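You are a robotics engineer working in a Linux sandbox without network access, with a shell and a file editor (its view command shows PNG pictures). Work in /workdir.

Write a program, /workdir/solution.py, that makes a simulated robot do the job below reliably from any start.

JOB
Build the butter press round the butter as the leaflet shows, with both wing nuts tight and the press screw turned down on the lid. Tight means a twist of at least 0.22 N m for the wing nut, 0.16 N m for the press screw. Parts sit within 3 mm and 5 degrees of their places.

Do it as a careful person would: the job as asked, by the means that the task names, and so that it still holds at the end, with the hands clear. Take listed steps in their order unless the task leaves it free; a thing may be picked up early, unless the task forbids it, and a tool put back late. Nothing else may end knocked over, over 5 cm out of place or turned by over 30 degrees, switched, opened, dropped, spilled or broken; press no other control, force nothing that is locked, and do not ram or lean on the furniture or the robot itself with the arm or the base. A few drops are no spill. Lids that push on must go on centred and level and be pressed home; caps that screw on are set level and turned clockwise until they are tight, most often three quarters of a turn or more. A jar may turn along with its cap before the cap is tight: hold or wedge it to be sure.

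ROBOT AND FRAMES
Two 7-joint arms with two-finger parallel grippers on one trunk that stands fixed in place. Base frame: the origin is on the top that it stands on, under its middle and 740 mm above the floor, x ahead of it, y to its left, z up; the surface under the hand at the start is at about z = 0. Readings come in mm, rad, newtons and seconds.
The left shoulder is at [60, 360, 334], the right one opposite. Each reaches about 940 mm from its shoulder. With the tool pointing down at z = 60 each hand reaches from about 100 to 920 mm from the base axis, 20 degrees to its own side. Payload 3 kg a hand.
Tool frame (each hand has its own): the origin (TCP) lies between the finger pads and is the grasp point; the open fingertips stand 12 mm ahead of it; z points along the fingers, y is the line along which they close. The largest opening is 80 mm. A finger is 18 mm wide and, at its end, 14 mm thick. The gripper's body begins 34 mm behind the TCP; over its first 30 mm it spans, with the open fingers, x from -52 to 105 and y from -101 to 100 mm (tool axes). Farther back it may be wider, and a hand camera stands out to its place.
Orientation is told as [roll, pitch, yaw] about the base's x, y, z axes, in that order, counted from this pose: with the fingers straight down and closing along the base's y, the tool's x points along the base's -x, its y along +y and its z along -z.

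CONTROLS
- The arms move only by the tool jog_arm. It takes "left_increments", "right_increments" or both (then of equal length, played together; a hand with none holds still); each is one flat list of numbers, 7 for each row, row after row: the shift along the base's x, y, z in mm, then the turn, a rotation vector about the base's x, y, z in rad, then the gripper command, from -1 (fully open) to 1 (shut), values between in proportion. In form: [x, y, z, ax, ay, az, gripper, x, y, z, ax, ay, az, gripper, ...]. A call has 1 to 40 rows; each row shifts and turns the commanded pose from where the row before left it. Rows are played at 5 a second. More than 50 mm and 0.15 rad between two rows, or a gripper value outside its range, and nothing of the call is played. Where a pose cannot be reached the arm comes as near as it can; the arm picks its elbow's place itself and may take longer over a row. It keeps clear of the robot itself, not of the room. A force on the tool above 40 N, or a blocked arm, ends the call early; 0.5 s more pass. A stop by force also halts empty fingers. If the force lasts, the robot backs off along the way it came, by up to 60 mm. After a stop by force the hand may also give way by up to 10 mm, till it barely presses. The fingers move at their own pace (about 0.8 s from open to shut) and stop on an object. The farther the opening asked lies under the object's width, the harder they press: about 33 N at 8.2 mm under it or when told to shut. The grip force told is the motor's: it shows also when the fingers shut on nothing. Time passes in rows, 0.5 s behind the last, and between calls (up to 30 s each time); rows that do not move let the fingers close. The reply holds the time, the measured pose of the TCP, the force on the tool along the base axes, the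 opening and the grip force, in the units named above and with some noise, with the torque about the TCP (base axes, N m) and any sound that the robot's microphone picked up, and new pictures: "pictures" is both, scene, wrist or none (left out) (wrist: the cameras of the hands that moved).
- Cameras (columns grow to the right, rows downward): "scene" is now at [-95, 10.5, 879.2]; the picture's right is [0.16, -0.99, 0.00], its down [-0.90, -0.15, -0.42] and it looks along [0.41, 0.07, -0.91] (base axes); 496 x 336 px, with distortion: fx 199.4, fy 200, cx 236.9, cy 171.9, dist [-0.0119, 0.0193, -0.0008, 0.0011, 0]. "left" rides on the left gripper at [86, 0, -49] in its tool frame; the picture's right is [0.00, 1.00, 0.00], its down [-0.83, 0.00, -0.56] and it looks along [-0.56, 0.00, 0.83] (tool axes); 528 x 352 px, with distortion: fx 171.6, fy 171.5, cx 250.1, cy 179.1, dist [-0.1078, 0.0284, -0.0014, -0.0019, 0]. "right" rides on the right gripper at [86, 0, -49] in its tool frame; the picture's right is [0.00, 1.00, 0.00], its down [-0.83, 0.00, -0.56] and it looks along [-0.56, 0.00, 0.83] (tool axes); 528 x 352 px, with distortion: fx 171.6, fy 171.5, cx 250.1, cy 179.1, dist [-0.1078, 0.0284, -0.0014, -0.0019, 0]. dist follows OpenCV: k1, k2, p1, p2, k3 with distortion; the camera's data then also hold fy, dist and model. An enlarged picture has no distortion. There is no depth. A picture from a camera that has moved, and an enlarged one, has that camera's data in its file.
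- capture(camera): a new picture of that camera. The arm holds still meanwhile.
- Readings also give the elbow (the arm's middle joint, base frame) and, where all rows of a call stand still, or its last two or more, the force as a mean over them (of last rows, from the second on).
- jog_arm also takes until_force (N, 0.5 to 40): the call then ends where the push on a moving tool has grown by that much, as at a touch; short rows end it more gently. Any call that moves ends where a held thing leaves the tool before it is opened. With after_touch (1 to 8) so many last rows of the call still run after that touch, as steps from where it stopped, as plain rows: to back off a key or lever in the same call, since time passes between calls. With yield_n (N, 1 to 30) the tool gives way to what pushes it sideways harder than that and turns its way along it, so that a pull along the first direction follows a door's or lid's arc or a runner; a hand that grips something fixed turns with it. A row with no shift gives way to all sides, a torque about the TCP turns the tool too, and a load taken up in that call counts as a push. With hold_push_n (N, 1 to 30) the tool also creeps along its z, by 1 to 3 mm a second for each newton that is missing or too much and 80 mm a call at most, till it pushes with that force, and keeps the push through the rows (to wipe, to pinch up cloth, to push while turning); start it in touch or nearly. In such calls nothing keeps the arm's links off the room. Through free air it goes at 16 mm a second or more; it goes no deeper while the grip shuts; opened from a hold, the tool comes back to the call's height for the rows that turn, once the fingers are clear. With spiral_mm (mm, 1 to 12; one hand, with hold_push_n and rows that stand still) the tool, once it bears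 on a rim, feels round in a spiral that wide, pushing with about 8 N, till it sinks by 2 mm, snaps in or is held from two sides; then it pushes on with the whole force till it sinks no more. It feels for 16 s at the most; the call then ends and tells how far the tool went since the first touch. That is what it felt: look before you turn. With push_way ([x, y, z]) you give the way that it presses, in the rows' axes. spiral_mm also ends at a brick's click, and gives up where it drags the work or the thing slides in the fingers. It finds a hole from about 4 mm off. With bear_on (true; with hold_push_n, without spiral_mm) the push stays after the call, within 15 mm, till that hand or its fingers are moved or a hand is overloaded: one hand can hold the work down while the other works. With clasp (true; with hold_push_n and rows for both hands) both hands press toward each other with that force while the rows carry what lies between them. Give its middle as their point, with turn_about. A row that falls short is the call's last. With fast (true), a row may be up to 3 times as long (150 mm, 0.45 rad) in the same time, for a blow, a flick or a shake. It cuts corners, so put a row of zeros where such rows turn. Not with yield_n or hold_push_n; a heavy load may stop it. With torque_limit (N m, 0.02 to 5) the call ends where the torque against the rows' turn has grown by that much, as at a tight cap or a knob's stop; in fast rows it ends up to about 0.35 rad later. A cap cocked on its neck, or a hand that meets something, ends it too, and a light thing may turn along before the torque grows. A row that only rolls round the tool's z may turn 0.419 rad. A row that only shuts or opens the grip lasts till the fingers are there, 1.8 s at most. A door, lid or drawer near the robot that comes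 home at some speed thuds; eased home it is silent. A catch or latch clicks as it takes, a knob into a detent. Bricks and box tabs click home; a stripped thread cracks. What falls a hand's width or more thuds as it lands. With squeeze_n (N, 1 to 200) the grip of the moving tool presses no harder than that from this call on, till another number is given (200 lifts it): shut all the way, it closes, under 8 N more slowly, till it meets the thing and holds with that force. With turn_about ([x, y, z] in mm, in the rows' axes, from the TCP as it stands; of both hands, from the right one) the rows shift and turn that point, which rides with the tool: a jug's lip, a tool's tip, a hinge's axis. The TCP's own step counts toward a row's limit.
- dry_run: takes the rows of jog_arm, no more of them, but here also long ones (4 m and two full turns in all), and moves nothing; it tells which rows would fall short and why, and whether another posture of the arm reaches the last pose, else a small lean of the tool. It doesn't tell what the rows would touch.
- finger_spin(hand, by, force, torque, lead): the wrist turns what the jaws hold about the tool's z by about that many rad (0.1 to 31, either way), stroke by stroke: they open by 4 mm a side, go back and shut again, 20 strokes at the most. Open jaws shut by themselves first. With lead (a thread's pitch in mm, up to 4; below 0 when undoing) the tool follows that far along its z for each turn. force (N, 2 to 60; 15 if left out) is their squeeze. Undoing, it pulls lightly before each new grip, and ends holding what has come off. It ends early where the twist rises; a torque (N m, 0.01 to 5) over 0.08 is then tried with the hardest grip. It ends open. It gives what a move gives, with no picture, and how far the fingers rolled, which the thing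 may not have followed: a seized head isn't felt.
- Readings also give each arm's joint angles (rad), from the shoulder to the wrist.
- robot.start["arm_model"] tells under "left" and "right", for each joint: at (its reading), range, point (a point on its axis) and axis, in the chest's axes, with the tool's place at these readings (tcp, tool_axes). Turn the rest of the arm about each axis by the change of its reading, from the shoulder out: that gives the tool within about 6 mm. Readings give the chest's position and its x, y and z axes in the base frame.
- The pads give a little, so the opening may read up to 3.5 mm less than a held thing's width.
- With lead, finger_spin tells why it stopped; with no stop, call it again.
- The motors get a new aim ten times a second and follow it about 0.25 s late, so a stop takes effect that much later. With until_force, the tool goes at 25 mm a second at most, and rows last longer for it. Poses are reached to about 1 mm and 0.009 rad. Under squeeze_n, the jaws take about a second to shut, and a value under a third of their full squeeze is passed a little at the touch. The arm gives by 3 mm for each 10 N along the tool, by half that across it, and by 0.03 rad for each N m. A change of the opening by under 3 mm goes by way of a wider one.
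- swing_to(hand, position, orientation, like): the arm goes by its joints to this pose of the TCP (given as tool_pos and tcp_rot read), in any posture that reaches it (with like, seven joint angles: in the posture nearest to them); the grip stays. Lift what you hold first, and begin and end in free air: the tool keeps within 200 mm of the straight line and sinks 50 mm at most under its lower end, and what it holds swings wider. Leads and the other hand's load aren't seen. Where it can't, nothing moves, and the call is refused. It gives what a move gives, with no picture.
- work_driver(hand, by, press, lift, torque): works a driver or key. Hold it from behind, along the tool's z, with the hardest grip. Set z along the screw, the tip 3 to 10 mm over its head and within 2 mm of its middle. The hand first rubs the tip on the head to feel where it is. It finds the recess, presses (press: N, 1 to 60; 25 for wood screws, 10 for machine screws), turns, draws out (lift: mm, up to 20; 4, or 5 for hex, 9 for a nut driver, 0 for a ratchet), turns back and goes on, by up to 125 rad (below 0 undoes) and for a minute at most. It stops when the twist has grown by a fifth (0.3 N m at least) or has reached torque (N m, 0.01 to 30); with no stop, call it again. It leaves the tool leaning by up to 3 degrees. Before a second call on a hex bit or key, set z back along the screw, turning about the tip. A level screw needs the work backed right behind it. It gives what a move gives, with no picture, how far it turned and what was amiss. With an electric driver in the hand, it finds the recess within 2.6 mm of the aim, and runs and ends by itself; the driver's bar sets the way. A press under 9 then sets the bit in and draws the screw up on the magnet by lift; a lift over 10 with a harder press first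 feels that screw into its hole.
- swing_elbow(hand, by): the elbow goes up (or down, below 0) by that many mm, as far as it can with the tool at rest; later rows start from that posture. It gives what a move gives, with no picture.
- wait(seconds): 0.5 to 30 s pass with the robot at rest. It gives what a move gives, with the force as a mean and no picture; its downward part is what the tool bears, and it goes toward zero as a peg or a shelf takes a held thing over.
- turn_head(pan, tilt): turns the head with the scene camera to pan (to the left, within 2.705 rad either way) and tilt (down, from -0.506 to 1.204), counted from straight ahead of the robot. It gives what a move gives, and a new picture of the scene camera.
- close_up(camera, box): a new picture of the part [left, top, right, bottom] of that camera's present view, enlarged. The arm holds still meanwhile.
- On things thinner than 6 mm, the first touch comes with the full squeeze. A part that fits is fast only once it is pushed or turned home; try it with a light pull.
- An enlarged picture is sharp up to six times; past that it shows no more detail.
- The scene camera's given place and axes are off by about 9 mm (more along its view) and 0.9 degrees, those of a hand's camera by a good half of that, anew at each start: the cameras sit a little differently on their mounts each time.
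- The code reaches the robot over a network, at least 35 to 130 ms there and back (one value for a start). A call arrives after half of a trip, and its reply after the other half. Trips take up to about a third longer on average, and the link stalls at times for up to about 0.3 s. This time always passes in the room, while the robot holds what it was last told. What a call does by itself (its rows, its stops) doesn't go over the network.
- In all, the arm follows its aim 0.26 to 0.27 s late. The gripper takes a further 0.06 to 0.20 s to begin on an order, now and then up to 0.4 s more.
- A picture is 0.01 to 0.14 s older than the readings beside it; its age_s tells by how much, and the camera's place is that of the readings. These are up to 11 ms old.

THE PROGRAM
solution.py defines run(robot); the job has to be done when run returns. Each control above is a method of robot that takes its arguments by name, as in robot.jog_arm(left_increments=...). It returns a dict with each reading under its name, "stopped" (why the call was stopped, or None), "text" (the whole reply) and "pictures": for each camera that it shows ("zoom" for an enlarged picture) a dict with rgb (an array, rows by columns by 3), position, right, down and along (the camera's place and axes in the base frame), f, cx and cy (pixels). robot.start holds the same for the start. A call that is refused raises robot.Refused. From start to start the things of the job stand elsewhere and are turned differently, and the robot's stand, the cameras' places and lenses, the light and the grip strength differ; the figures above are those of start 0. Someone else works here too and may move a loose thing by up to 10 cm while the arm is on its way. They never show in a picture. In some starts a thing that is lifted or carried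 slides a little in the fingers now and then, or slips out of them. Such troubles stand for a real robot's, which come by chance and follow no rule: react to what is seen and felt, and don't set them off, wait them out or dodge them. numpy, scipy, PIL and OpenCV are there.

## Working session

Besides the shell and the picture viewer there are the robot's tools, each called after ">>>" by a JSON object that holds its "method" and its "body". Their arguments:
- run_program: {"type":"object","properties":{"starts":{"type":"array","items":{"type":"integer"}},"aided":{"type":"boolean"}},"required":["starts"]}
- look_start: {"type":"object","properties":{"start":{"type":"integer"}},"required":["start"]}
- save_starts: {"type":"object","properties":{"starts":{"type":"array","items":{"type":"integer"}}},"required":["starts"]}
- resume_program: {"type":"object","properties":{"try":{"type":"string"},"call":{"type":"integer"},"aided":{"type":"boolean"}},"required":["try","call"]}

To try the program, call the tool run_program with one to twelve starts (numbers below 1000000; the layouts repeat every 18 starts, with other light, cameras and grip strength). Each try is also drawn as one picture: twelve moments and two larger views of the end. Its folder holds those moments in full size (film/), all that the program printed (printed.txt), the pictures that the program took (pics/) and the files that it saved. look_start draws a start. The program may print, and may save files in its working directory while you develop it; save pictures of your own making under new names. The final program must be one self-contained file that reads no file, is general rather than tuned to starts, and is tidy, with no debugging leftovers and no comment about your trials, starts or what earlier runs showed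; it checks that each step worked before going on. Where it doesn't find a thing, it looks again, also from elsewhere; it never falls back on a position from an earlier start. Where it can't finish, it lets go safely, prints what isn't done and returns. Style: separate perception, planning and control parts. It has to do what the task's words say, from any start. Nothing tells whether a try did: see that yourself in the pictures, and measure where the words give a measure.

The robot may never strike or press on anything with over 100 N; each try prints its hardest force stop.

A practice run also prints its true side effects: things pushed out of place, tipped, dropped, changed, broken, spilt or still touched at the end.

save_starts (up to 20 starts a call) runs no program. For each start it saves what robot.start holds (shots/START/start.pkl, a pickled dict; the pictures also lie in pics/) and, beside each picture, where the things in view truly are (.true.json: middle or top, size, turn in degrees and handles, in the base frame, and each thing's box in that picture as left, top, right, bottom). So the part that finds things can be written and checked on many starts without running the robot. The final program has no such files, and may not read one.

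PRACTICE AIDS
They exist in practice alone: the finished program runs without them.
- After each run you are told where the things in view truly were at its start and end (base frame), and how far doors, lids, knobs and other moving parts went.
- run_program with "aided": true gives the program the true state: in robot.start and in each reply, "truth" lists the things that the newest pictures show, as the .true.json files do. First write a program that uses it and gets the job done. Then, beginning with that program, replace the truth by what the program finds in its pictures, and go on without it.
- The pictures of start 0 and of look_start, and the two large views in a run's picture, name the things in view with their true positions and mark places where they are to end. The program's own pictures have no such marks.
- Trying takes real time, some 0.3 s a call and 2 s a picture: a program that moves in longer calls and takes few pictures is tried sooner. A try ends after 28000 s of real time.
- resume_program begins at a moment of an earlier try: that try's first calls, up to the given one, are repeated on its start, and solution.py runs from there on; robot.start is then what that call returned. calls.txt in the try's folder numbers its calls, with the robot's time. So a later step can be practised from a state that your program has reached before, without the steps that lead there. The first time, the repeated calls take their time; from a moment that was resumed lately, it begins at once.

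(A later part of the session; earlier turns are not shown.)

```bash
cd /workdir; for s in 1 19 9; do echo == $s; grep -E 'MOULD|TILTED|OFFSET| pat |insert|TROUBLE|stop |width|plan end' runs/035_start$s/log.txt | sed 's/\.00\b//g; s/<board.*err/err/' | cut -c1-170 | tail -n +4; done
```

```text
== 1
  93  176.6 insert [0.30 -0.64 -1.61](-7 -0 -3) [0.50 -3.0 0.60] [0.01 0.02 0.03]
 115  215.7 insert [0.46 -0.61 -0.89](-5 2 3) [-1.70 3.8 8.4] [-0.10 0.05 0]
 126  235.5 plan end right fit 2.22 [0 15.0 69.8] 0.60 0.95 [301.1 -9.3] 
 137  257.6 insert [0.39 -0.13 -0.09](2 0 1) [0 1.60 0.40] [0.02 -0.01 -0.01]
 144  265.9 plan end right fit 2.38 [0 15.0 69.8] 0.60 0.87 [284.8 101.8] 
 156  288.7 insert [1.20 -0.12 -2.02](1 -3 1) [0.40 0.70 0.20] [0.05 -0.04 -0.04]
 156  288.7 TILTED 4 True
 161  293.7 MOULD after 0.74 e(-58 0.1 60 t0) e(56 1.8 60 t0) s(-1 -33.4 55 t0) s(-1 35.3 55 t0) v161 err [0.79 0.03 -0] 0.3 t0>
 164  297.9 pat [0.22 -0.40 9.4](1 2 -1) [1 -0.30 1.40]
 168  301.6 MOULD patted 0.76 e(-58 0.1 60 t0) e(56 1.8 60 t0) s(-1 35.3 55 t0) s(0 -33.6 55 t0) v168 err [0.79 0.03 -0] 0.3 t0>
 172  307.1 width 12.3
 177  319.8 insert [0.55 0.62 0.65](1 -7 -2) [1.50 -0.10 2.10] [-0.01 -0.06 0]
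 177  319.8 TILTED -4 True
 182  325.1 MOULD after 0.76 e(-56 1.0 60 t0) e(56 0.8 60 t0) s(0 -33.6 55 t0) s(0 35.2 55 t0) v182 err [0.79 0.03 -0] 0.3 t0>
 185  329.7 pat [0.92 0.20 9.3](-0 1 -2) [-0.20 -0.20 0.40]
 189  333.6 MOULD patted 0.78 e(-56 1.0 60 t0) e(56 0.8 60 t0) s(0 -33.6 55 t0) s(0 35.2 55 t0) v189 err [0.79 0.03 -0] 0.3 t0>
 193  339.0 width 12.1
 199  350.6 insert [-0.31 0.38 50.7](-4 -0 3) [-1.30 -0.10 1.60] [0.04 0.06 0.02]
 199  350.6 TILTED 7 False
 205  356.8 MOULD after 0.53 e(-57 -0.0 61 t0) e(56 0.8 95 t45) s(-0 39.3 55 t8) s(0 -38.7 55 t9) v205 err [0.79 0.03 -0] 0.3 t0>
 209  361.8 pat [1.52 1 10.5](-1 -5 4) [3.4 1.20 -0.20]
 213  365.5 MOULD patted 0.29 e(-53 4.5 62 t1) e(59 20.6 65 t7) s(-1 50.4 56 t9) s(6 -28.4 55 t8) v213 err [10.8 -1.97 -0] -4.7 t0>
 217  370.9 width 12.3
 223  385.2 insert [0.78 -0.65 5.6](11 0 7) [-0.50 0.70 0.30] [0 -0.02 -0.02]
 223  385.2 TILTED -7 False
 228  390.2 MOULD after 0.28 e(-55 4.8 61 t0) e(58 20.7 65 t8) s(-1 49.4 55 t8) s(5 -28.2 55 t8) v228 err [10.8 -0.97 -0] -4.7 t0>
 231  394.1 pat [0.82 0.40 11.5](-0 1 -4) [0.10 0.70 0.30]
 235  397.8 MOULD patted 0.28 e(-55 4.8 61 t0) e(58 20.7 65 t8) s(-1 49.4 55 t8) s(5 -28.2 55 t9) v235 err [10.8 -0.97 -0] -4.7 t0>
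 239  402.5 width 12.4
 244  415.8 insert [4.5 1.88 -0.89](5 -3 1) [2.50 0.60 -0.30] [0.02 0.07 0.03]
 244  415.8 TILTED 10 True
 251  423.1 MOULD after 0.30 e(-55 4.8 61 t0) e(57 20.8 65 t9) s(-2 49.6 55 t9) s(5 -28.2 55 t8) v251 err [10.8 -0.97 -0] -4.7 t0>
 254  427.5 pat [1.82 0.40 10.9](-3 -0 2) [0.90 0.20 1.20]
 259  432.1 MOULD patted 0.30 e(-55 4.8 61 t0) e(57 20.8 65 t8) s(-2 49.6 55 t8) s(5 -28.2 55 t8) v259 err [10.8 -0.97 -0] -4.7 t0>
 273  453.3 insert [0.33 1.46 28.5](-0 1 2) [-0.20 -0.30 0.10] [0 0.01 0.01]
 273  453.3 OFFSET 2 False
 275  454.4 MOULD clamp 0.36 c(-70 2.0 120 t1) e(-57 3.1 61 t0) e(54 18.5 65 t8) s(-4 47.6 55 t8) s(2 -30.3 55 t8) v275 err [8.4 1.26 -0] -4.3 t0>
 280  460.6 insert [0.52 -0.25 27.7](0 -3 4) [0.50 0.10 1.10] [0.03 -0.08 -0.01]
 280  460.6 OFFSET -3 False
 282  462.0 MOULD clamp 0.40 c(-71 -3.0 120 t2) e(-57 2.9 61 t0) e(55 17.3 65 t8) s(-4 47.0 55 t8) s(2 -30.9 55 t8) v282 err [7.8 1.11 -0] -3.9 t0>
 286  466.3 insert [0.17 -0.53 28.7](-0 -3 -1) [0.20 -0.50 1.10] [0.02 -0.04 0.01]
 286  466.3 OFFSET 4 False
 288  467.4 MOULD clamp 0.40 c(-72 3.9 119 t1) e(-57 2.4 61 t0) e(55 16.3 65 t8) s(-3 46.3 55 t8) s(2 -31.7 55 t8) v288 err [7.1 0.89 0] -3.7 t0>
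 294  474.5 insert [0.31 0.87 27.0](-1 -3 2) [0.70 0.10 0.50] [0.01 -0.06 -0.03]
 294  474.5 OFFSET -5 False
 296  475.9 MOULD clamp 0.42 c(-70 -3.7 120 t1) e(-57 2.2 61 t0) e(55 15.7 66 t7) s(-3 44.7 55 t8) s(2 -32.0 55 t8) v296 err [6.7 0.91 -0] -3.5 t0>
== 19
 106  201.8 plan end right fit 2.22 [0 -15.0 69.8] 0.60 0.86 [284.5 102.3] 
 117  224.0 insert [-0.47 0.17 0.03](-1 1 -1) [0.90 0.90 0.30] [-0.04 0 0.01]
 124  233.2 plan end right fit 2.38 [0 15.0 69.8] 0.60 0.95 [300.7 -9.7] 
 137  254.3 insert [-0.86 0.66 54.0](5 -3 2) [-1.10 -0.80 2.80] [-0.01 -0.02 0.04]
 137  254.3 TILTED 4 False
 142  260.4 MOULD after 0.52 e(-57 -2.9 99 t45) e(56 0.8 61 t0) s(-1 -38.4 55 t8) s(-1 38.4 55 t6) v142 err [0.86 0.30 0] 0.3 t0>
 145  264.2 pat [0.97 -0.94 14.1](-2 -0 2) [0.40 0.20 -0.10]
 149  267.9 MOULD patted 0.55 e(-57 -1.9 67 t80) e(56 0.8 61 t0) s(-1 -38.4 55 t9) s(-1 39.4 55 t8) v149 err [0.86 0.30 0] 0.3 t0>
 153  273.3 width 12.3
 158  286.3 insert [1.70 0.09 -2.45](3 1 -2) [-0.10 0.40 0.20] [0.01 -0.02 -0.01]
 158  286.3 TILTED -4 True
 163  291.2 MOULD after 0.60 e(-57 2.0 61 t90) e(56 0.8 61 t0) s(-1 -37.4 55 t8) s(-1 39.4 55 t8) v163 err [0.86 0.30 0] 0.3 t0>
 166  295.5 pat [1.07 0.86 9.4](-3 4 -3) [0.90 -0.20 0.30]
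 170  299.4 MOULD patted 0.67 e(-57 1.0 60 t89) e(57 1.8 60 t1) s(-0 -33.5 55 t0) s(-1 39.4 55 t7) v170 err [0.86 0.30 0] 0.3 t0>
 174  305.0 width 12.3
 180  316.1 insert [0.84 0.64 57.0](-5 -9 -3) [-0.60 1.70 2.10] [0.02 -0.01 -0.04]
 180  316.1 TILTED 7 False
 185  321.9 MOULD after 0.49 e(-57 2.0 100 t134) e(57 1.8 61 t0) s(-1 -37.4 55 t8) s(-1 39.4 55 t8) v185 err [0.86 0.30 0] 0.3 t0>
 188  326.4 pat [5.2 0.86 12.6](7 -6 -0) [3.1 0.50 0.40]
 192  329.9 MOULD patted 0.25 e(-62 19.0 85 t111) e(51 5.6 62 t1) s(-2 50.7 56 t10) s(-9 -27.1 55 t8) v192 err [9.9 7.3 0] 5.3 t0>
 196  335.2 width 0
 202  349.3 insert [0.83 0.91 8.1](-3 1 3) [0.80 0.20 3.4] [-0.04 -0.01 -0.05]
 202  349.3 TILTED -7 False
 207  354.5 MOULD after 0.24 e(-66 18.6 66 t101) e(51 5.6 62 t1) s(-2 51.7 56 t10) s(-9 -27.1 55 t9) v207 err [10.9 7.3 0] 5.3 t0>
 210  358.4 pat [0.77 0.56 12.3](4 -1 2) [1.10 0.70 1.80]
 214  362.1 MOULD patted 0.26 e(-66 18.6 66 t100) e(51 5.6 62 t1) s(-2 50.7 56 t10) s(-9 -27.1 55 t9) v214 err [10.9 7.3 0] 5.3 t0>
 218  367.4 width 0.20
 224  381.5 insert [2.09 0.34 9.2](2 -1 -0) [1.70 0.10 2] [-0.02 0 0]
 224  381.5 TILTED 10 False
 230  388.0 MOULD after 0.26 e(-63 18.2 64 t99) e(51 5.6 62 t1) s(-1 50.5 56 t9) s(-9 -28.1 55 t9) v230 err [10.9 7.3 0] 5.3 t0>
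 233  392.2 pat [0.77 0.86 11.6](-4 3 -1) [-0.20 0 1.30]
 237  395.9 MOULD patted 0.25 e(-62 18.0 65 t99) e(51 5.6 62 t1) s(-1 50.5 56 t9) s(-9 -28.1 55 t9) v237 err [10.9 7.3 0] 5.3 t0>
== 9
 103  195.2 plan end left fit 3.3 [0 -15.0 69.8] 0.60 0.76 [334.8 6.6] 
 114  216.7 insert [-0.56 -0.34 -0.58](-2 -0 2) [-0.30 -0.20 0] [0.01 -0.01 -0.04]
 121  226.1 plan end left fit 3.4 [0 15.0 69.8] 0.60 0.18 [321.7 119.8] 
 134  246.7 insert [1.49 -0.23 59.9](-5 5 -2) [0.40 0.90 3.9] [-0.03 0.07 0.02]
 134  246.7 TILTED 4 False
 139  252.7 MOULD after 0.44 e(-57 -2.0 60 t1) e(56 1.4 99 t44) s(-0 -37.0 55 t2) s(0 37.3 55 t7) v139 err [-0.89 -0.41 -0] -0.1 t0>
 142  256.6 pat [-2.89 -0.05 10.3](-6 4 2) [-6.9 0.30 1.80]
 147  261.2 MOULD patted 0.25 e(-53 -4.4 62 t1) e(59 -19.0 65 t6) s(0 -50.2 56 t10) s(5 28.7 55 t8) v147 err [-9.9 -4.4 -0] 3.9 t0>
 151  266.6 width 12.1
 157  280.2 insert [-2.31 -1.28 12.5](4 0 2) [-3.4 0 2.30] [0 0.08 -0.03]
 157  280.2 TILTED -4 False
 163  287.4 MOULD after 0.26 e(-54 -4.3 62 t1) e(56 -15.7 80 t5) s(0 -50.2 56 t10) s(5 28.7 55 t9) v163 err [-9.9 -4.4 -0] 3.9 t0>
 166  290.9 stop stopped in row 2 (left hand): the force on the tool passed its limit at 41 N (the readings are from after the stop); the commanded pose is now the measur
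```

```bash
cd /workdir && for f in runs/0[23][0-9]_*/log.txt; do awk -v f=${f:5:12} '/ plan /{p=$4} /^ *[0-9]+ +[0-9.]+ (sight|insert|verify)/ && p=="end" {print f, $0}' $f; done | grep -v '^035' | sed 's/\.00\b//g' > tmp/ends.txt; grep -c sight tmp/ends.txt; grep -E 'sight.* t([2-9]|[1-9][0-9])>' -A2 tmp/ends.txt | sed 's/<board.*//' | cut -c1-175 | head -70; awk '/ insert /{gsub(/[\[\]()]/," "); if ($7>1.8) print}' tmp/ends.txt | cut -c1-100 | head -20
```

```text
65
027_start114  211  462.3 sight 0.92 [-0.07 0.22] [0.90 0.29 -0.75](-0 12 1) v211 <end [303.3 -10.2 106.7] -102.7 err [-3.2 1.02 1.69] 0.3 t7>
027_start114  215  469.4 insert [0.25 1.13 55.5](-1 3 -1) [-2.10 0.40 2.60] [0.02 -0.01 0.03]
027_start114  218  472.0 sight 0.83 [-0.12 -0.31] [4.8 0.23 10.1](-0 66 1) v218 <end [286.7 -6.4 94.1] -102.7 err [-19.6 5.3 -4.9] 0.3 t21>
027_start114  222  479.4 insert [-0.20 0.70 49.6](-2 -4 0) [-0.70 0 3.0] [0 0 -0.02]
027_start114  224  481.2 sight 0.77 [0.27 0.13] [-11.2 0.11 -6.3](-0 -173 0) v224 <end [318.5 -13.1 106.2] -102.7 err [-5.1 1.66 -0.79] 0.3 t26>
027_start114  228  488.3 insert [0.26 0.56 57.1](-6 -2 0) [-0.80 -0.10 1.10] [0 -0.01 0.05]
027_start114  230  489.9 sight 0.66 [-0.15 -0.37] [3.7 0.11 7.8](-0 53 -0) v230 <end [276.1 -5.3 100.8] -102.7 err [-20.0 5.1 -0.06] 0.3 t16>
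027_start114  234  497.4 insert [-0.50 0.38 52.2](-5 -1 -5) [0.10 -0.20 0.30] [0.01 -0.04 -0.02]
027_start114  236  499.2 sight 0.72 [-0.03 0.26] [0.92 0.07 2.36](-0 19 0) v236 <end [300.2 -9.3 104.5] -102.9 err [-15.9 4.1 -1.50] 0.1 t29>
027_start114  240  506.2 insert [-0.15 0.63 52.7](3 -2 4) [-1.50 0.50 4.4] [0.03 0 0.01]
027_start114  242  507.8 sight 0.76 [0.06 0.07] [-1.42 0.14 -0.18](-0 -2 0) v242 <end [300.2 -9.6 101.0] -102.6 err [-13.3 3.5 0.04] 0.4 t27>
027_start114  246  514.9 insert [-0.08 0.30 51.9](2 -13 1) [-1.50 0.40 2.60] [0.03 0 0]
027_start114  248  516.7 sight 0.78 [-0.08 -0.05] [3.7 0.16 7.5](-0 53 1) v248 <end [287.3 -5.2 96.1] -102.7 err [-20.1 5.4 -3.9] 0.3 t27>
027_start114  252  523.8 insert [0.24 0.95 54.8](-3 -2 0) [-1.20 0.40 3.2] [-0.01 -0.02 0.02]
027_start114  254  525.4 sight 0.83 [-0.02 -0.11] [2.78 0.16 5.8](-0 42 1) v254 <end [299.8 -10.3 102.2] -102.8 err [-18.6 4.8 -3.8] 0.2 t30>
027_start114  258  532.5 insert [-0.06 0.73 51.8](-1 -4 1) [-1.40 -0.20 3.7] [-0.02 0 0.02]
027_start114  261  535.4 sight 0.72 [-0.10 -0.02] [1.27 0.20 2.27](-0 24 2) v261 <end [300.2 -8.0 102.9] -102.7 err [-16.2 4.2 -1.08] 0.3 t29>
027_start114  265  542.1 insert [0.64 0.57 55.3](2 -6 -0) [-0.40 0.30 3.5] [-0.04 -0.02 0.01]
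027_start114  267  543.7 sight 0.79 [-0.05 0.02] [5.3 0.27 10.7](-0 70 1) v267 <end [286.4 -8.0 95.1] -102.7 err [-22.3 5.6 -6.0] 0.3 t28>
027_start114  271  550.9 insert [0.83 0.43 49.8](-0 -4 -0) [-0.70 -0.10 4.8] [-0.02 -0.01 0.01]
027_start114  274  553.7 sight 0.63 [0.06 0.16] [3.8 0.16 6.7](0 56 2) v274 <end [299.9 -7.2 104.2] -102.8 err [-19.7 4.9 -4.8] 0.2 t31>
027_start114  278  560.7 insert [1.12 1.01 54.8](3 0 0) [-0.50 0.10 3.3] [0 -0.03 0.01]
027_start114  312  623.5 sight 0.55 [-0.05 -0.03] [17.5 -0.07 3.1](1 261 -0) v312 <end [280.6 -5.2 108.7] -102.6 err [-2.40 1.02 -2.42] 0.4 t68>
027_start114  316  637.8 insert [4.7 -0.80 -1.10](5 4 -1) [2 -0.80 1.80] [0.01 0.06 0]
027_start114  321  643.2 verify 0.98 [-0.17 -1.01 1.70](18 7 2) v321 <end [295.6 -8.6 29.7] -103.2 err [-0.81 0.44 -0.30] -0.2 t1> 
--
027_start115  270  598.0 sight 0.88 [0.19 -0.08] [0.10 -0.31 0.02](0 0 -1) v270 <end [345.9 -25.1 102.1] -90.8 err [-0 0.01 0.01] 0.2 t6>
027_start115  273  606.8 insert [0.26 0.35 -0.06](-1 3 1) [0.40 0.40 0.90] [0.06 0.05 0]
027_start115  277  610.7 verify 0.93 [0.19 -0 -0.14](10 -0 -3) v277 <end [337.4 -24.3 27.9] -91.0 err [-0.32 -0.32 -0.14] 0.0 t0> 
027_start116  244  515.3 sight 0.87 [-0.17 -0.71] [-0.08 -0.55 -0.04](1 -0 -2) v244 <end [331.7 127.6 102.1] 86.0 err [0.78 -1.35 0.12] 0.0 t2>
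027_start116  249  530.8 insert [0.47 0.69 -0.51](-3 2 -1) [-3.2 -1.90 15.4] [-0.07 0.09 0.04]
027_start116  253  535.5 verify 0.91 [0.37 -0.25 1.29](6 4 -8) v253 <end [333.7 129.3 29.3] 85.3 err [0.84 -0.55 1.29] 0.3 t0> 
--
033_start111  195  416.7 sight 0.41 [0.37 0.03] [6.8 0.29 8.7](-0 99 1) v195 <end [313.2 140.4 97.5] -92.2 err [-6.6 0.33 10.4] -0.2 t17>
033_start111  250  535.2 sight 0.90 [0.17 -0.07] [-0.59 -0.25 0.11](0 0 -1) v250 <end [324.9 141.1 100.4] -92.1 err [0.90 0.23 -0.64] -0.1 t1>
033_start111  253  544.0 insert [0.52 -0.22 -0.63](4 -2 2) [0 -0.30 0.80] [-0.04 -0.02 -0.01]
--
033_start119  208  449.6 sight 0.87 [-1.70 0.39] [0.18 -0.21 0.11](0 0 -1) v208 <end [312.5 95.8 101.5] 92.3 err [1.52 0.74 2.48] 0.3 t4>
033_start119  211  458.3 insert [-0.93 -0.95 1.01](1 2 3) [0.60 -0.70 1.30] [0 -0.05 0.02]
033_start119  215  462.4 verify 0.54 [-0.34 -0.10 0.30](3 -4 -6) v215 <end [310.0 94.6 28.3] 91.3 err [-0.13 0.47 0.30] -0.7 t1> 
027_start114  208  459.7 insert  1.09 0.01 56.2  -5 -9 2   -0.10 -0.10 2   -0.02 -0.08 0 
027_start114  215  469.4 insert  0.25 1.13 55.5  -1 3 -1   -2.10 0.40 2.60   0.02 -0.01 0.03 
027_start114  222  479.4 insert  -0.20 0.70 49.6  -2 -4 0   -0.70 0 3.0   0 0 -0.02 
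027_start114  228  488.3 insert  0.26 0.56 57.1  -6 -2 0   -0.80 -0.10 1.10   0 -0.01 0.05 
027_start114  234  497.4 insert  -0.50 0.38 52.2  -5 -1 -5   0.10 -0.20 0.30   0.01 -0.04 -0.02 
027_start114  240  506.2 insert  -0.15 0.63 52.7  3 -2 4   -1.50 0.50 4.4   0.03 0 0.01 
027_start114  246  514.9 insert  -0.08 0.30 51.9  2 -13 1   -1.50 0.40 2.60   0.03 0 0 
027_start114  252  523.8 insert  0.24 0.95 54.8  -3 -2 0   -1.20 0.40 3.2   -0.01 -0.02 0.02 
027_start114  258  532.5 insert  -0.06 0.73 51.8  -1 -4 1   -1.40 -0.20 3.7   -0.02 0 0.02 
027_start114  265  542.1 insert  0.64 0.57 55.3  2 -6 -0   -0.40 0.30 3.5   -0.04 -0.02 0.01 
027_start114  271  550.9 insert  0.83 0.43 49.8  -0 -4 -0   -0.70 -0.10 4.8   -0.02 -0.01 0.01 
027_start114  278  560.7 insert  1.12 1.01 54.8  3 0 0   -0.50 0.10 3.3   0 -0.03 0.01 
027_start115  268  596.6 insert  0.94 0.19 59.1  0 -8 0   -0.20 -0.40 2.60   0.02 -0.02 -0.02 
033_start115  272  572.0 insert  -0.92 0.74 5.4  1 3 -6   -0.40 -1.70 2.80   -0.01 0.01 -0.03 
```

```bash
cd /workdir && grep -E '^027_start114 +(1[0-9][0-9]|20[0-9]) |^027_start115|^033_start115|^033_start111|^030_start124' tmp/ends.txt | cut -c1-215; awk '/ sight /' tmp/ends.txt | grep -v 027_start114 | sed 's/.* err //' | awk '{print $NF}' | sort | uniq -c; ls runs/0[23]*/views.pkl | tr '\n' ' '
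```

```text
027_start114  204  452.7 sight 0.90 [-0.42 -0.21] [4.3 0.02 8.4](-0 59 -0) v204 <end [287.1 -5.6 96.0] -103.1 err [-8.0 1.86 -5.0] -0.1 t0>
027_start114  208  459.7 insert [1.09 0.01 56.2](-5 -9 2) [-0.10 -0.10 2] [-0.02 -0.08 0]
027_start115  246  557.5 sight 0.87 [-1.09 -0.47] [0.25 -0.13 0.01](0 -0 -0) v246 <end [339.3 88.6 102.0] -90.6 err [0.19 -0.56 -0.02] 0.4 t0>
027_start115  249  566.3 insert [0.39 0.13 0.24](0 -1 5) [0 0.70 0.50] [-0.01 -0.04 0]
027_start115  253  570.2 verify 0.89 [-0.02 0.02 0.58](7 -6 -1) v253 <end [338.5 88.4 28.6] -90.8 err [0.71 0.20 0.58] 0.2 t0> <board [337.8 31.9 0] 89.3 err [-0.19 -1.09 0] -0.7 t0>
027_start115  264  589.8 sight 0.88 [0.34 0.14] [6.7 -0.22 5.9](0 92 -1) v264 <end [328.5 -25.0 98.9] -90.5 err [-5.7 -0.17 -1.19] 0.5 t1>
027_start115  268  596.6 insert [0.94 0.19 59.1](0 -8 0) [-0.20 -0.40 2.60] [0.02 -0.02 -0.02]
027_start115  270  598.0 sight 0.88 [0.19 -0.08] [0.10 -0.31 0.02](0 0 -1) v270 <end [345.9 -25.1 102.1] -90.8 err [-0 0.01 0.01] 0.2 t6>
027_start115  273  606.8 insert [0.26 0.35 -0.06](-1 3 1) [0.40 0.40 0.90] [0.06 0.05 0]
027_start115  277  610.7 verify 0.93 [0.19 -0 -0.14](10 -0 -3) v277 <end [337.4 -24.3 27.9] -91.0 err [-0.32 -0.32 -0.14] 0.0 t0> <board [338.1 32.0 0] 89.2 err [0.10 -1.01 0] -0.8 t0>
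030_start124  213  450.0 sight 0.86 [-0.73 -0.69] [0.06 0.35 0.03](-0 0 1) v213 <end [308.2 -0.99 101.5] -64.8 err [0.18 -0.02 0.53] 0.2 t0>
030_start124  216  458.8 insert [-0.79 -0.73 0.31](0 -0 -5) [-0.80 -0.30 1.40] [-0.02 0.03 -0.01]
030_start124  220  462.9 verify 0.90 [0.24 0.32 2.41](-10 4 -2) v220 <end [306.9 -1.81 30.4] -64.7 err [-0.40 -0.83 2.41] 0.3 t0> <board [283.0 49.1 0] 115.5 err [0.04 0.13 -0] 0.5 t0>
030_start124  232  489.1 sight 0.87 [1.09 1.24] [-3.9 0.69 -2.52](-1 -60 2) v232 <end [264.3 103.4 99.4] -64.6 err [2.46 1.71 -0.68] 0.4 t0>
030_start124  236  502.0 insert [3.3 2.15 -2.24](-12 4 5) [7.4 4.9 14.3] [-0.18 0.20 0.07]
030_start124  241  507.9 verify 0.76 [0.27 -0.37 2.14](8 5 -8) v241 <end [257.3 100.6 30.1] -64.1 err [4.5 2.80 -3.9] -0.1 t76> <board [282.2 49.5 0] 116.3 err [1.18 0.51 0] 0.3 t0>
033_start111  177  384.4 sight 0.95 [0.15 -0.40] [-1.23 -0.18 -0.10](0 -1 -1) v177 <end [320.7 27.2 100.8] 88.2 err [0.59 -0.96 -0.24] 0.2 t1>
033_start111  180  393.4 insert [0.91 0.24 -0.61](2 -1 -3) [0.50 0.10 0.20] [-0.02 -0.03 -0.05]
033_start111  184  397.3 verify 0.97 [0.80 -0.16 -1.64](1 -6 -2) v184 <end [320.8 27.1 26.4] 87.7 err [0.58 0.04 -1.65] 0.7 t0> <board [322.1 83.7 0] 87.8 err [0.11 -0.30 0] -0.2 t0>
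033_start111  195  416.7 sight 0.41 [0.37 0.03] [6.8 0.29 8.7](-0 99 1) v195 <end [313.2 140.4 97.5] -92.2 err [-6.6 0.33 10.4] -0.2 t17>
033_start111  250  535.2 sight 0.90 [0.17 -0.07] [-0.59 -0.25 0.11](0 0 -1) v250 <end [324.9 141.1 100.4] -92.1 err [0.90 0.23 -0.64] -0.1 t1>
033_start111  253  544.0 insert [0.52 -0.22 -0.63](4 -2 2) [0 -0.30 0.80] [-0.04 -0.02 -0.01]
033_start111  257  548.2 verify 0.95 [-0.39 -0.02 0.75](3 -7 5) v257 <end [324.3 140.1 28.7] -91.9 err [0.13 -0.02 0.75] 0.1 t0> <board [322.6 83.6 0] 87.8 err [0.59 -0.36 0] -0.2 t0>
033_start115  250  528.6 sight 0.85 [0.38 -0.61] [0.80 -0.17 0.02](0 0 -1) v250 <end [336.6 -23.8 101.2] -90.9 err [0.65 -0.91 0.23] -0.9 t1>
033_start115  253  537.5 insert [0.12 0.82 0.13](2 0 3) [0.10 0.10 0.30] [-0.03 -0.07 0.02]
033_start115  257  541.6 verify 0.93 [-0.19 0.41 -0.21](-4 6 -0) v257 <end [337.8 -23.8 27.8] -90.9 err [0.96 -0.72 -0.21] 0.1 t0> <board [338.9 32.3 0] 89.1 err [0.88 -0.75 0] -0.9 t0>
033_start115  268  561.8 sight 0.78 [-0.90 -0.41] [0.24 0.71 -0.23](-1 -1 2) v268 <end [338.8 88.5 101.4] -91.3 err [0.80 -1.54 0.35] -0.3 t1>
033_start115  272  572.0 insert [-0.92 0.74 5.4](1 3 -6) [-0.40 -1.70 2.80] [-0.01 0.01 -0.03]
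033_start115  274  575.6 sight 0.66 [0.27 -0.15] [-0.29 0.68 2.90](-1 -4 3) v274 <end [339.8 89.0 97.6] -91.2 err [1.99 -1.10 2.61] -0.2 t0>
033_start115  319  668.2 sight 0.83 [-0.16 -0.55] [-0.78 0.32 -0.01](-0 0 1) v319 <end [338.4 89.1 100.5] 88.7 err [-0.46 -1.14 -0.51] -0.3 t1>
033_start115  322  677.0 insert [-0.21 0.56 -0.64](-5 -0 -2) [-0.50 -1.20 -0.40] [-0.01 -0.01 -0.01]
033_start115  326  681.0 verify 0.94 [0.38 -0.33 -0.12](5 -0 4) v326 <end [339.4 87.7 27.9] 89.3 err [0.37 -0.41 -0.13] 0.3 t0> <board [338.1 31.6 0] 89.1 err [0.11 -1.42 0] -0.9 t0>
     26 t0>
      1 t17>
     21 t1>
      1 t2>
      1 t4>
      1 t6>
runs/020_start15/views.pkl runs/021_start15/views.pkl runs/022_start15/views.pkl runs/023_start15/views.pkl runs/023_start16/views.pkl runs/023_start3/views.pkl runs/023_start7/views.pkl runs/024_start15/views.pkl runs/024_start16/views.pkl runs/024_start3/views.pkl runs/024_start7/views.pkl runs/025_start100/views.pkl runs/025_start101/views.pkl runs/025_start102/views.pkl runs/025_start103/views.pkl runs/025_start104/views.pkl runs/025_start105/views.pkl runs/025_start106/views.pkl runs/025_start107/views.pkl runs/025_start108/views.pkl runs/025_start109/views.pkl runs/025_start110/views.pkl runs/025_start111/views.pkl runs/026_start7/views.pkl runs/027_start109/views.pkl runs/027_start112/views.pkl runs/027_start113/views.pkl runs/027_start114/views.pkl runs/027_start115/views.pkl runs/027_start116/views.pkl runs/027_start117/views.pkl runs/027_start119/views.pkl runs/027_start120/views.pkl runs/027_start122/views.pkl runs/027_start123/views.pkl runs/027_start129/views.pkl runs/028_start14/views.pkl runs/029_start14/views.pkl runs/030_start110/views.pkl runs/030_start114/views.pkl runs/030_start119/views.pkl runs/030_start120/views.pkl runs/030_start122/views.pkl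 runs/030_start123/views.pkl runs/030_start124/views.pkl runs/030_start125/views.pkl runs/031_start1/views.pkl runs/031_start13/views.pkl runs/031_start3/views.pkl runs/031_start5/views.pkl runs/031_start8/views.pkl runs/031_start9/views.pkl runs/032_start110/views.pkl runs/032_start111/views.pkl runs/032_start113/views.pkl runs/032_start114/views.pkl runs/032_start115/views.pkl runs/032_start119/views.pkl runs/032_start120/views.pkl runs/032_start122/views.pkl runs/032_start123/views.pkl runs/032_start124/views.pkl runs/033_start110/views.pkl runs/033_start111/views.pkl runs/033_start114/views.pkl runs/033_start120/views.pkl runs/033_start124/views.pkl runs/035_start1/views.pkl runs/035_start19/views.pkl runs/035_start9/views.pkl 
```

```bash
cd /workdir && wc -l src/* && ls && ls runs | tail -20
```

```text
   249 src/a_geometry.py
   190 src/b_kit.py
   494 src/c_perception.py
   693 src/d_planning.py
   201 src/e_control.py
   511 src/f_job.py
  2338 total
allplan
ba1.py
ba2.py
ba3.py
ba4.py
build.py
dev.py
dev_reach.py
drops.py
dv.py
e1.py
e2.py
e3.py
e4.py
ed.py
kin.py
lg
lib.py
mont.py
ov
pics
py
reg.py
runs
scenes.py
shots
solution.py
src
start0
t1.py
t10.py
t11.py
t12.py
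t13.py
t14.py
t15.py
t16.py
t17.py
t18.py
t2.py
t20.py
t21.py
t22.py
t3.py
t4.py
t5.py
t6.py
t7.py
t8.py
t9.py
tl.py
tl2
tl2.py
tl3.py
tmp
tp
tp.py
vis0.py
vv.py
x1.py
x10.py
x11.py
x2.py
x3.py
x4.py
x5.py
x6.py
x7.py
x8.py
x9.py
xlib.py
032_start115
032_start119
032_start120
032_start122
032_start123
032_start124
033_start104
033_start110
033_start111
033_start113
033_start114
033_start115
033_start119
033_start120
033_start122
033_start124
034_start5
035_start1
035_start19
035_start9
```

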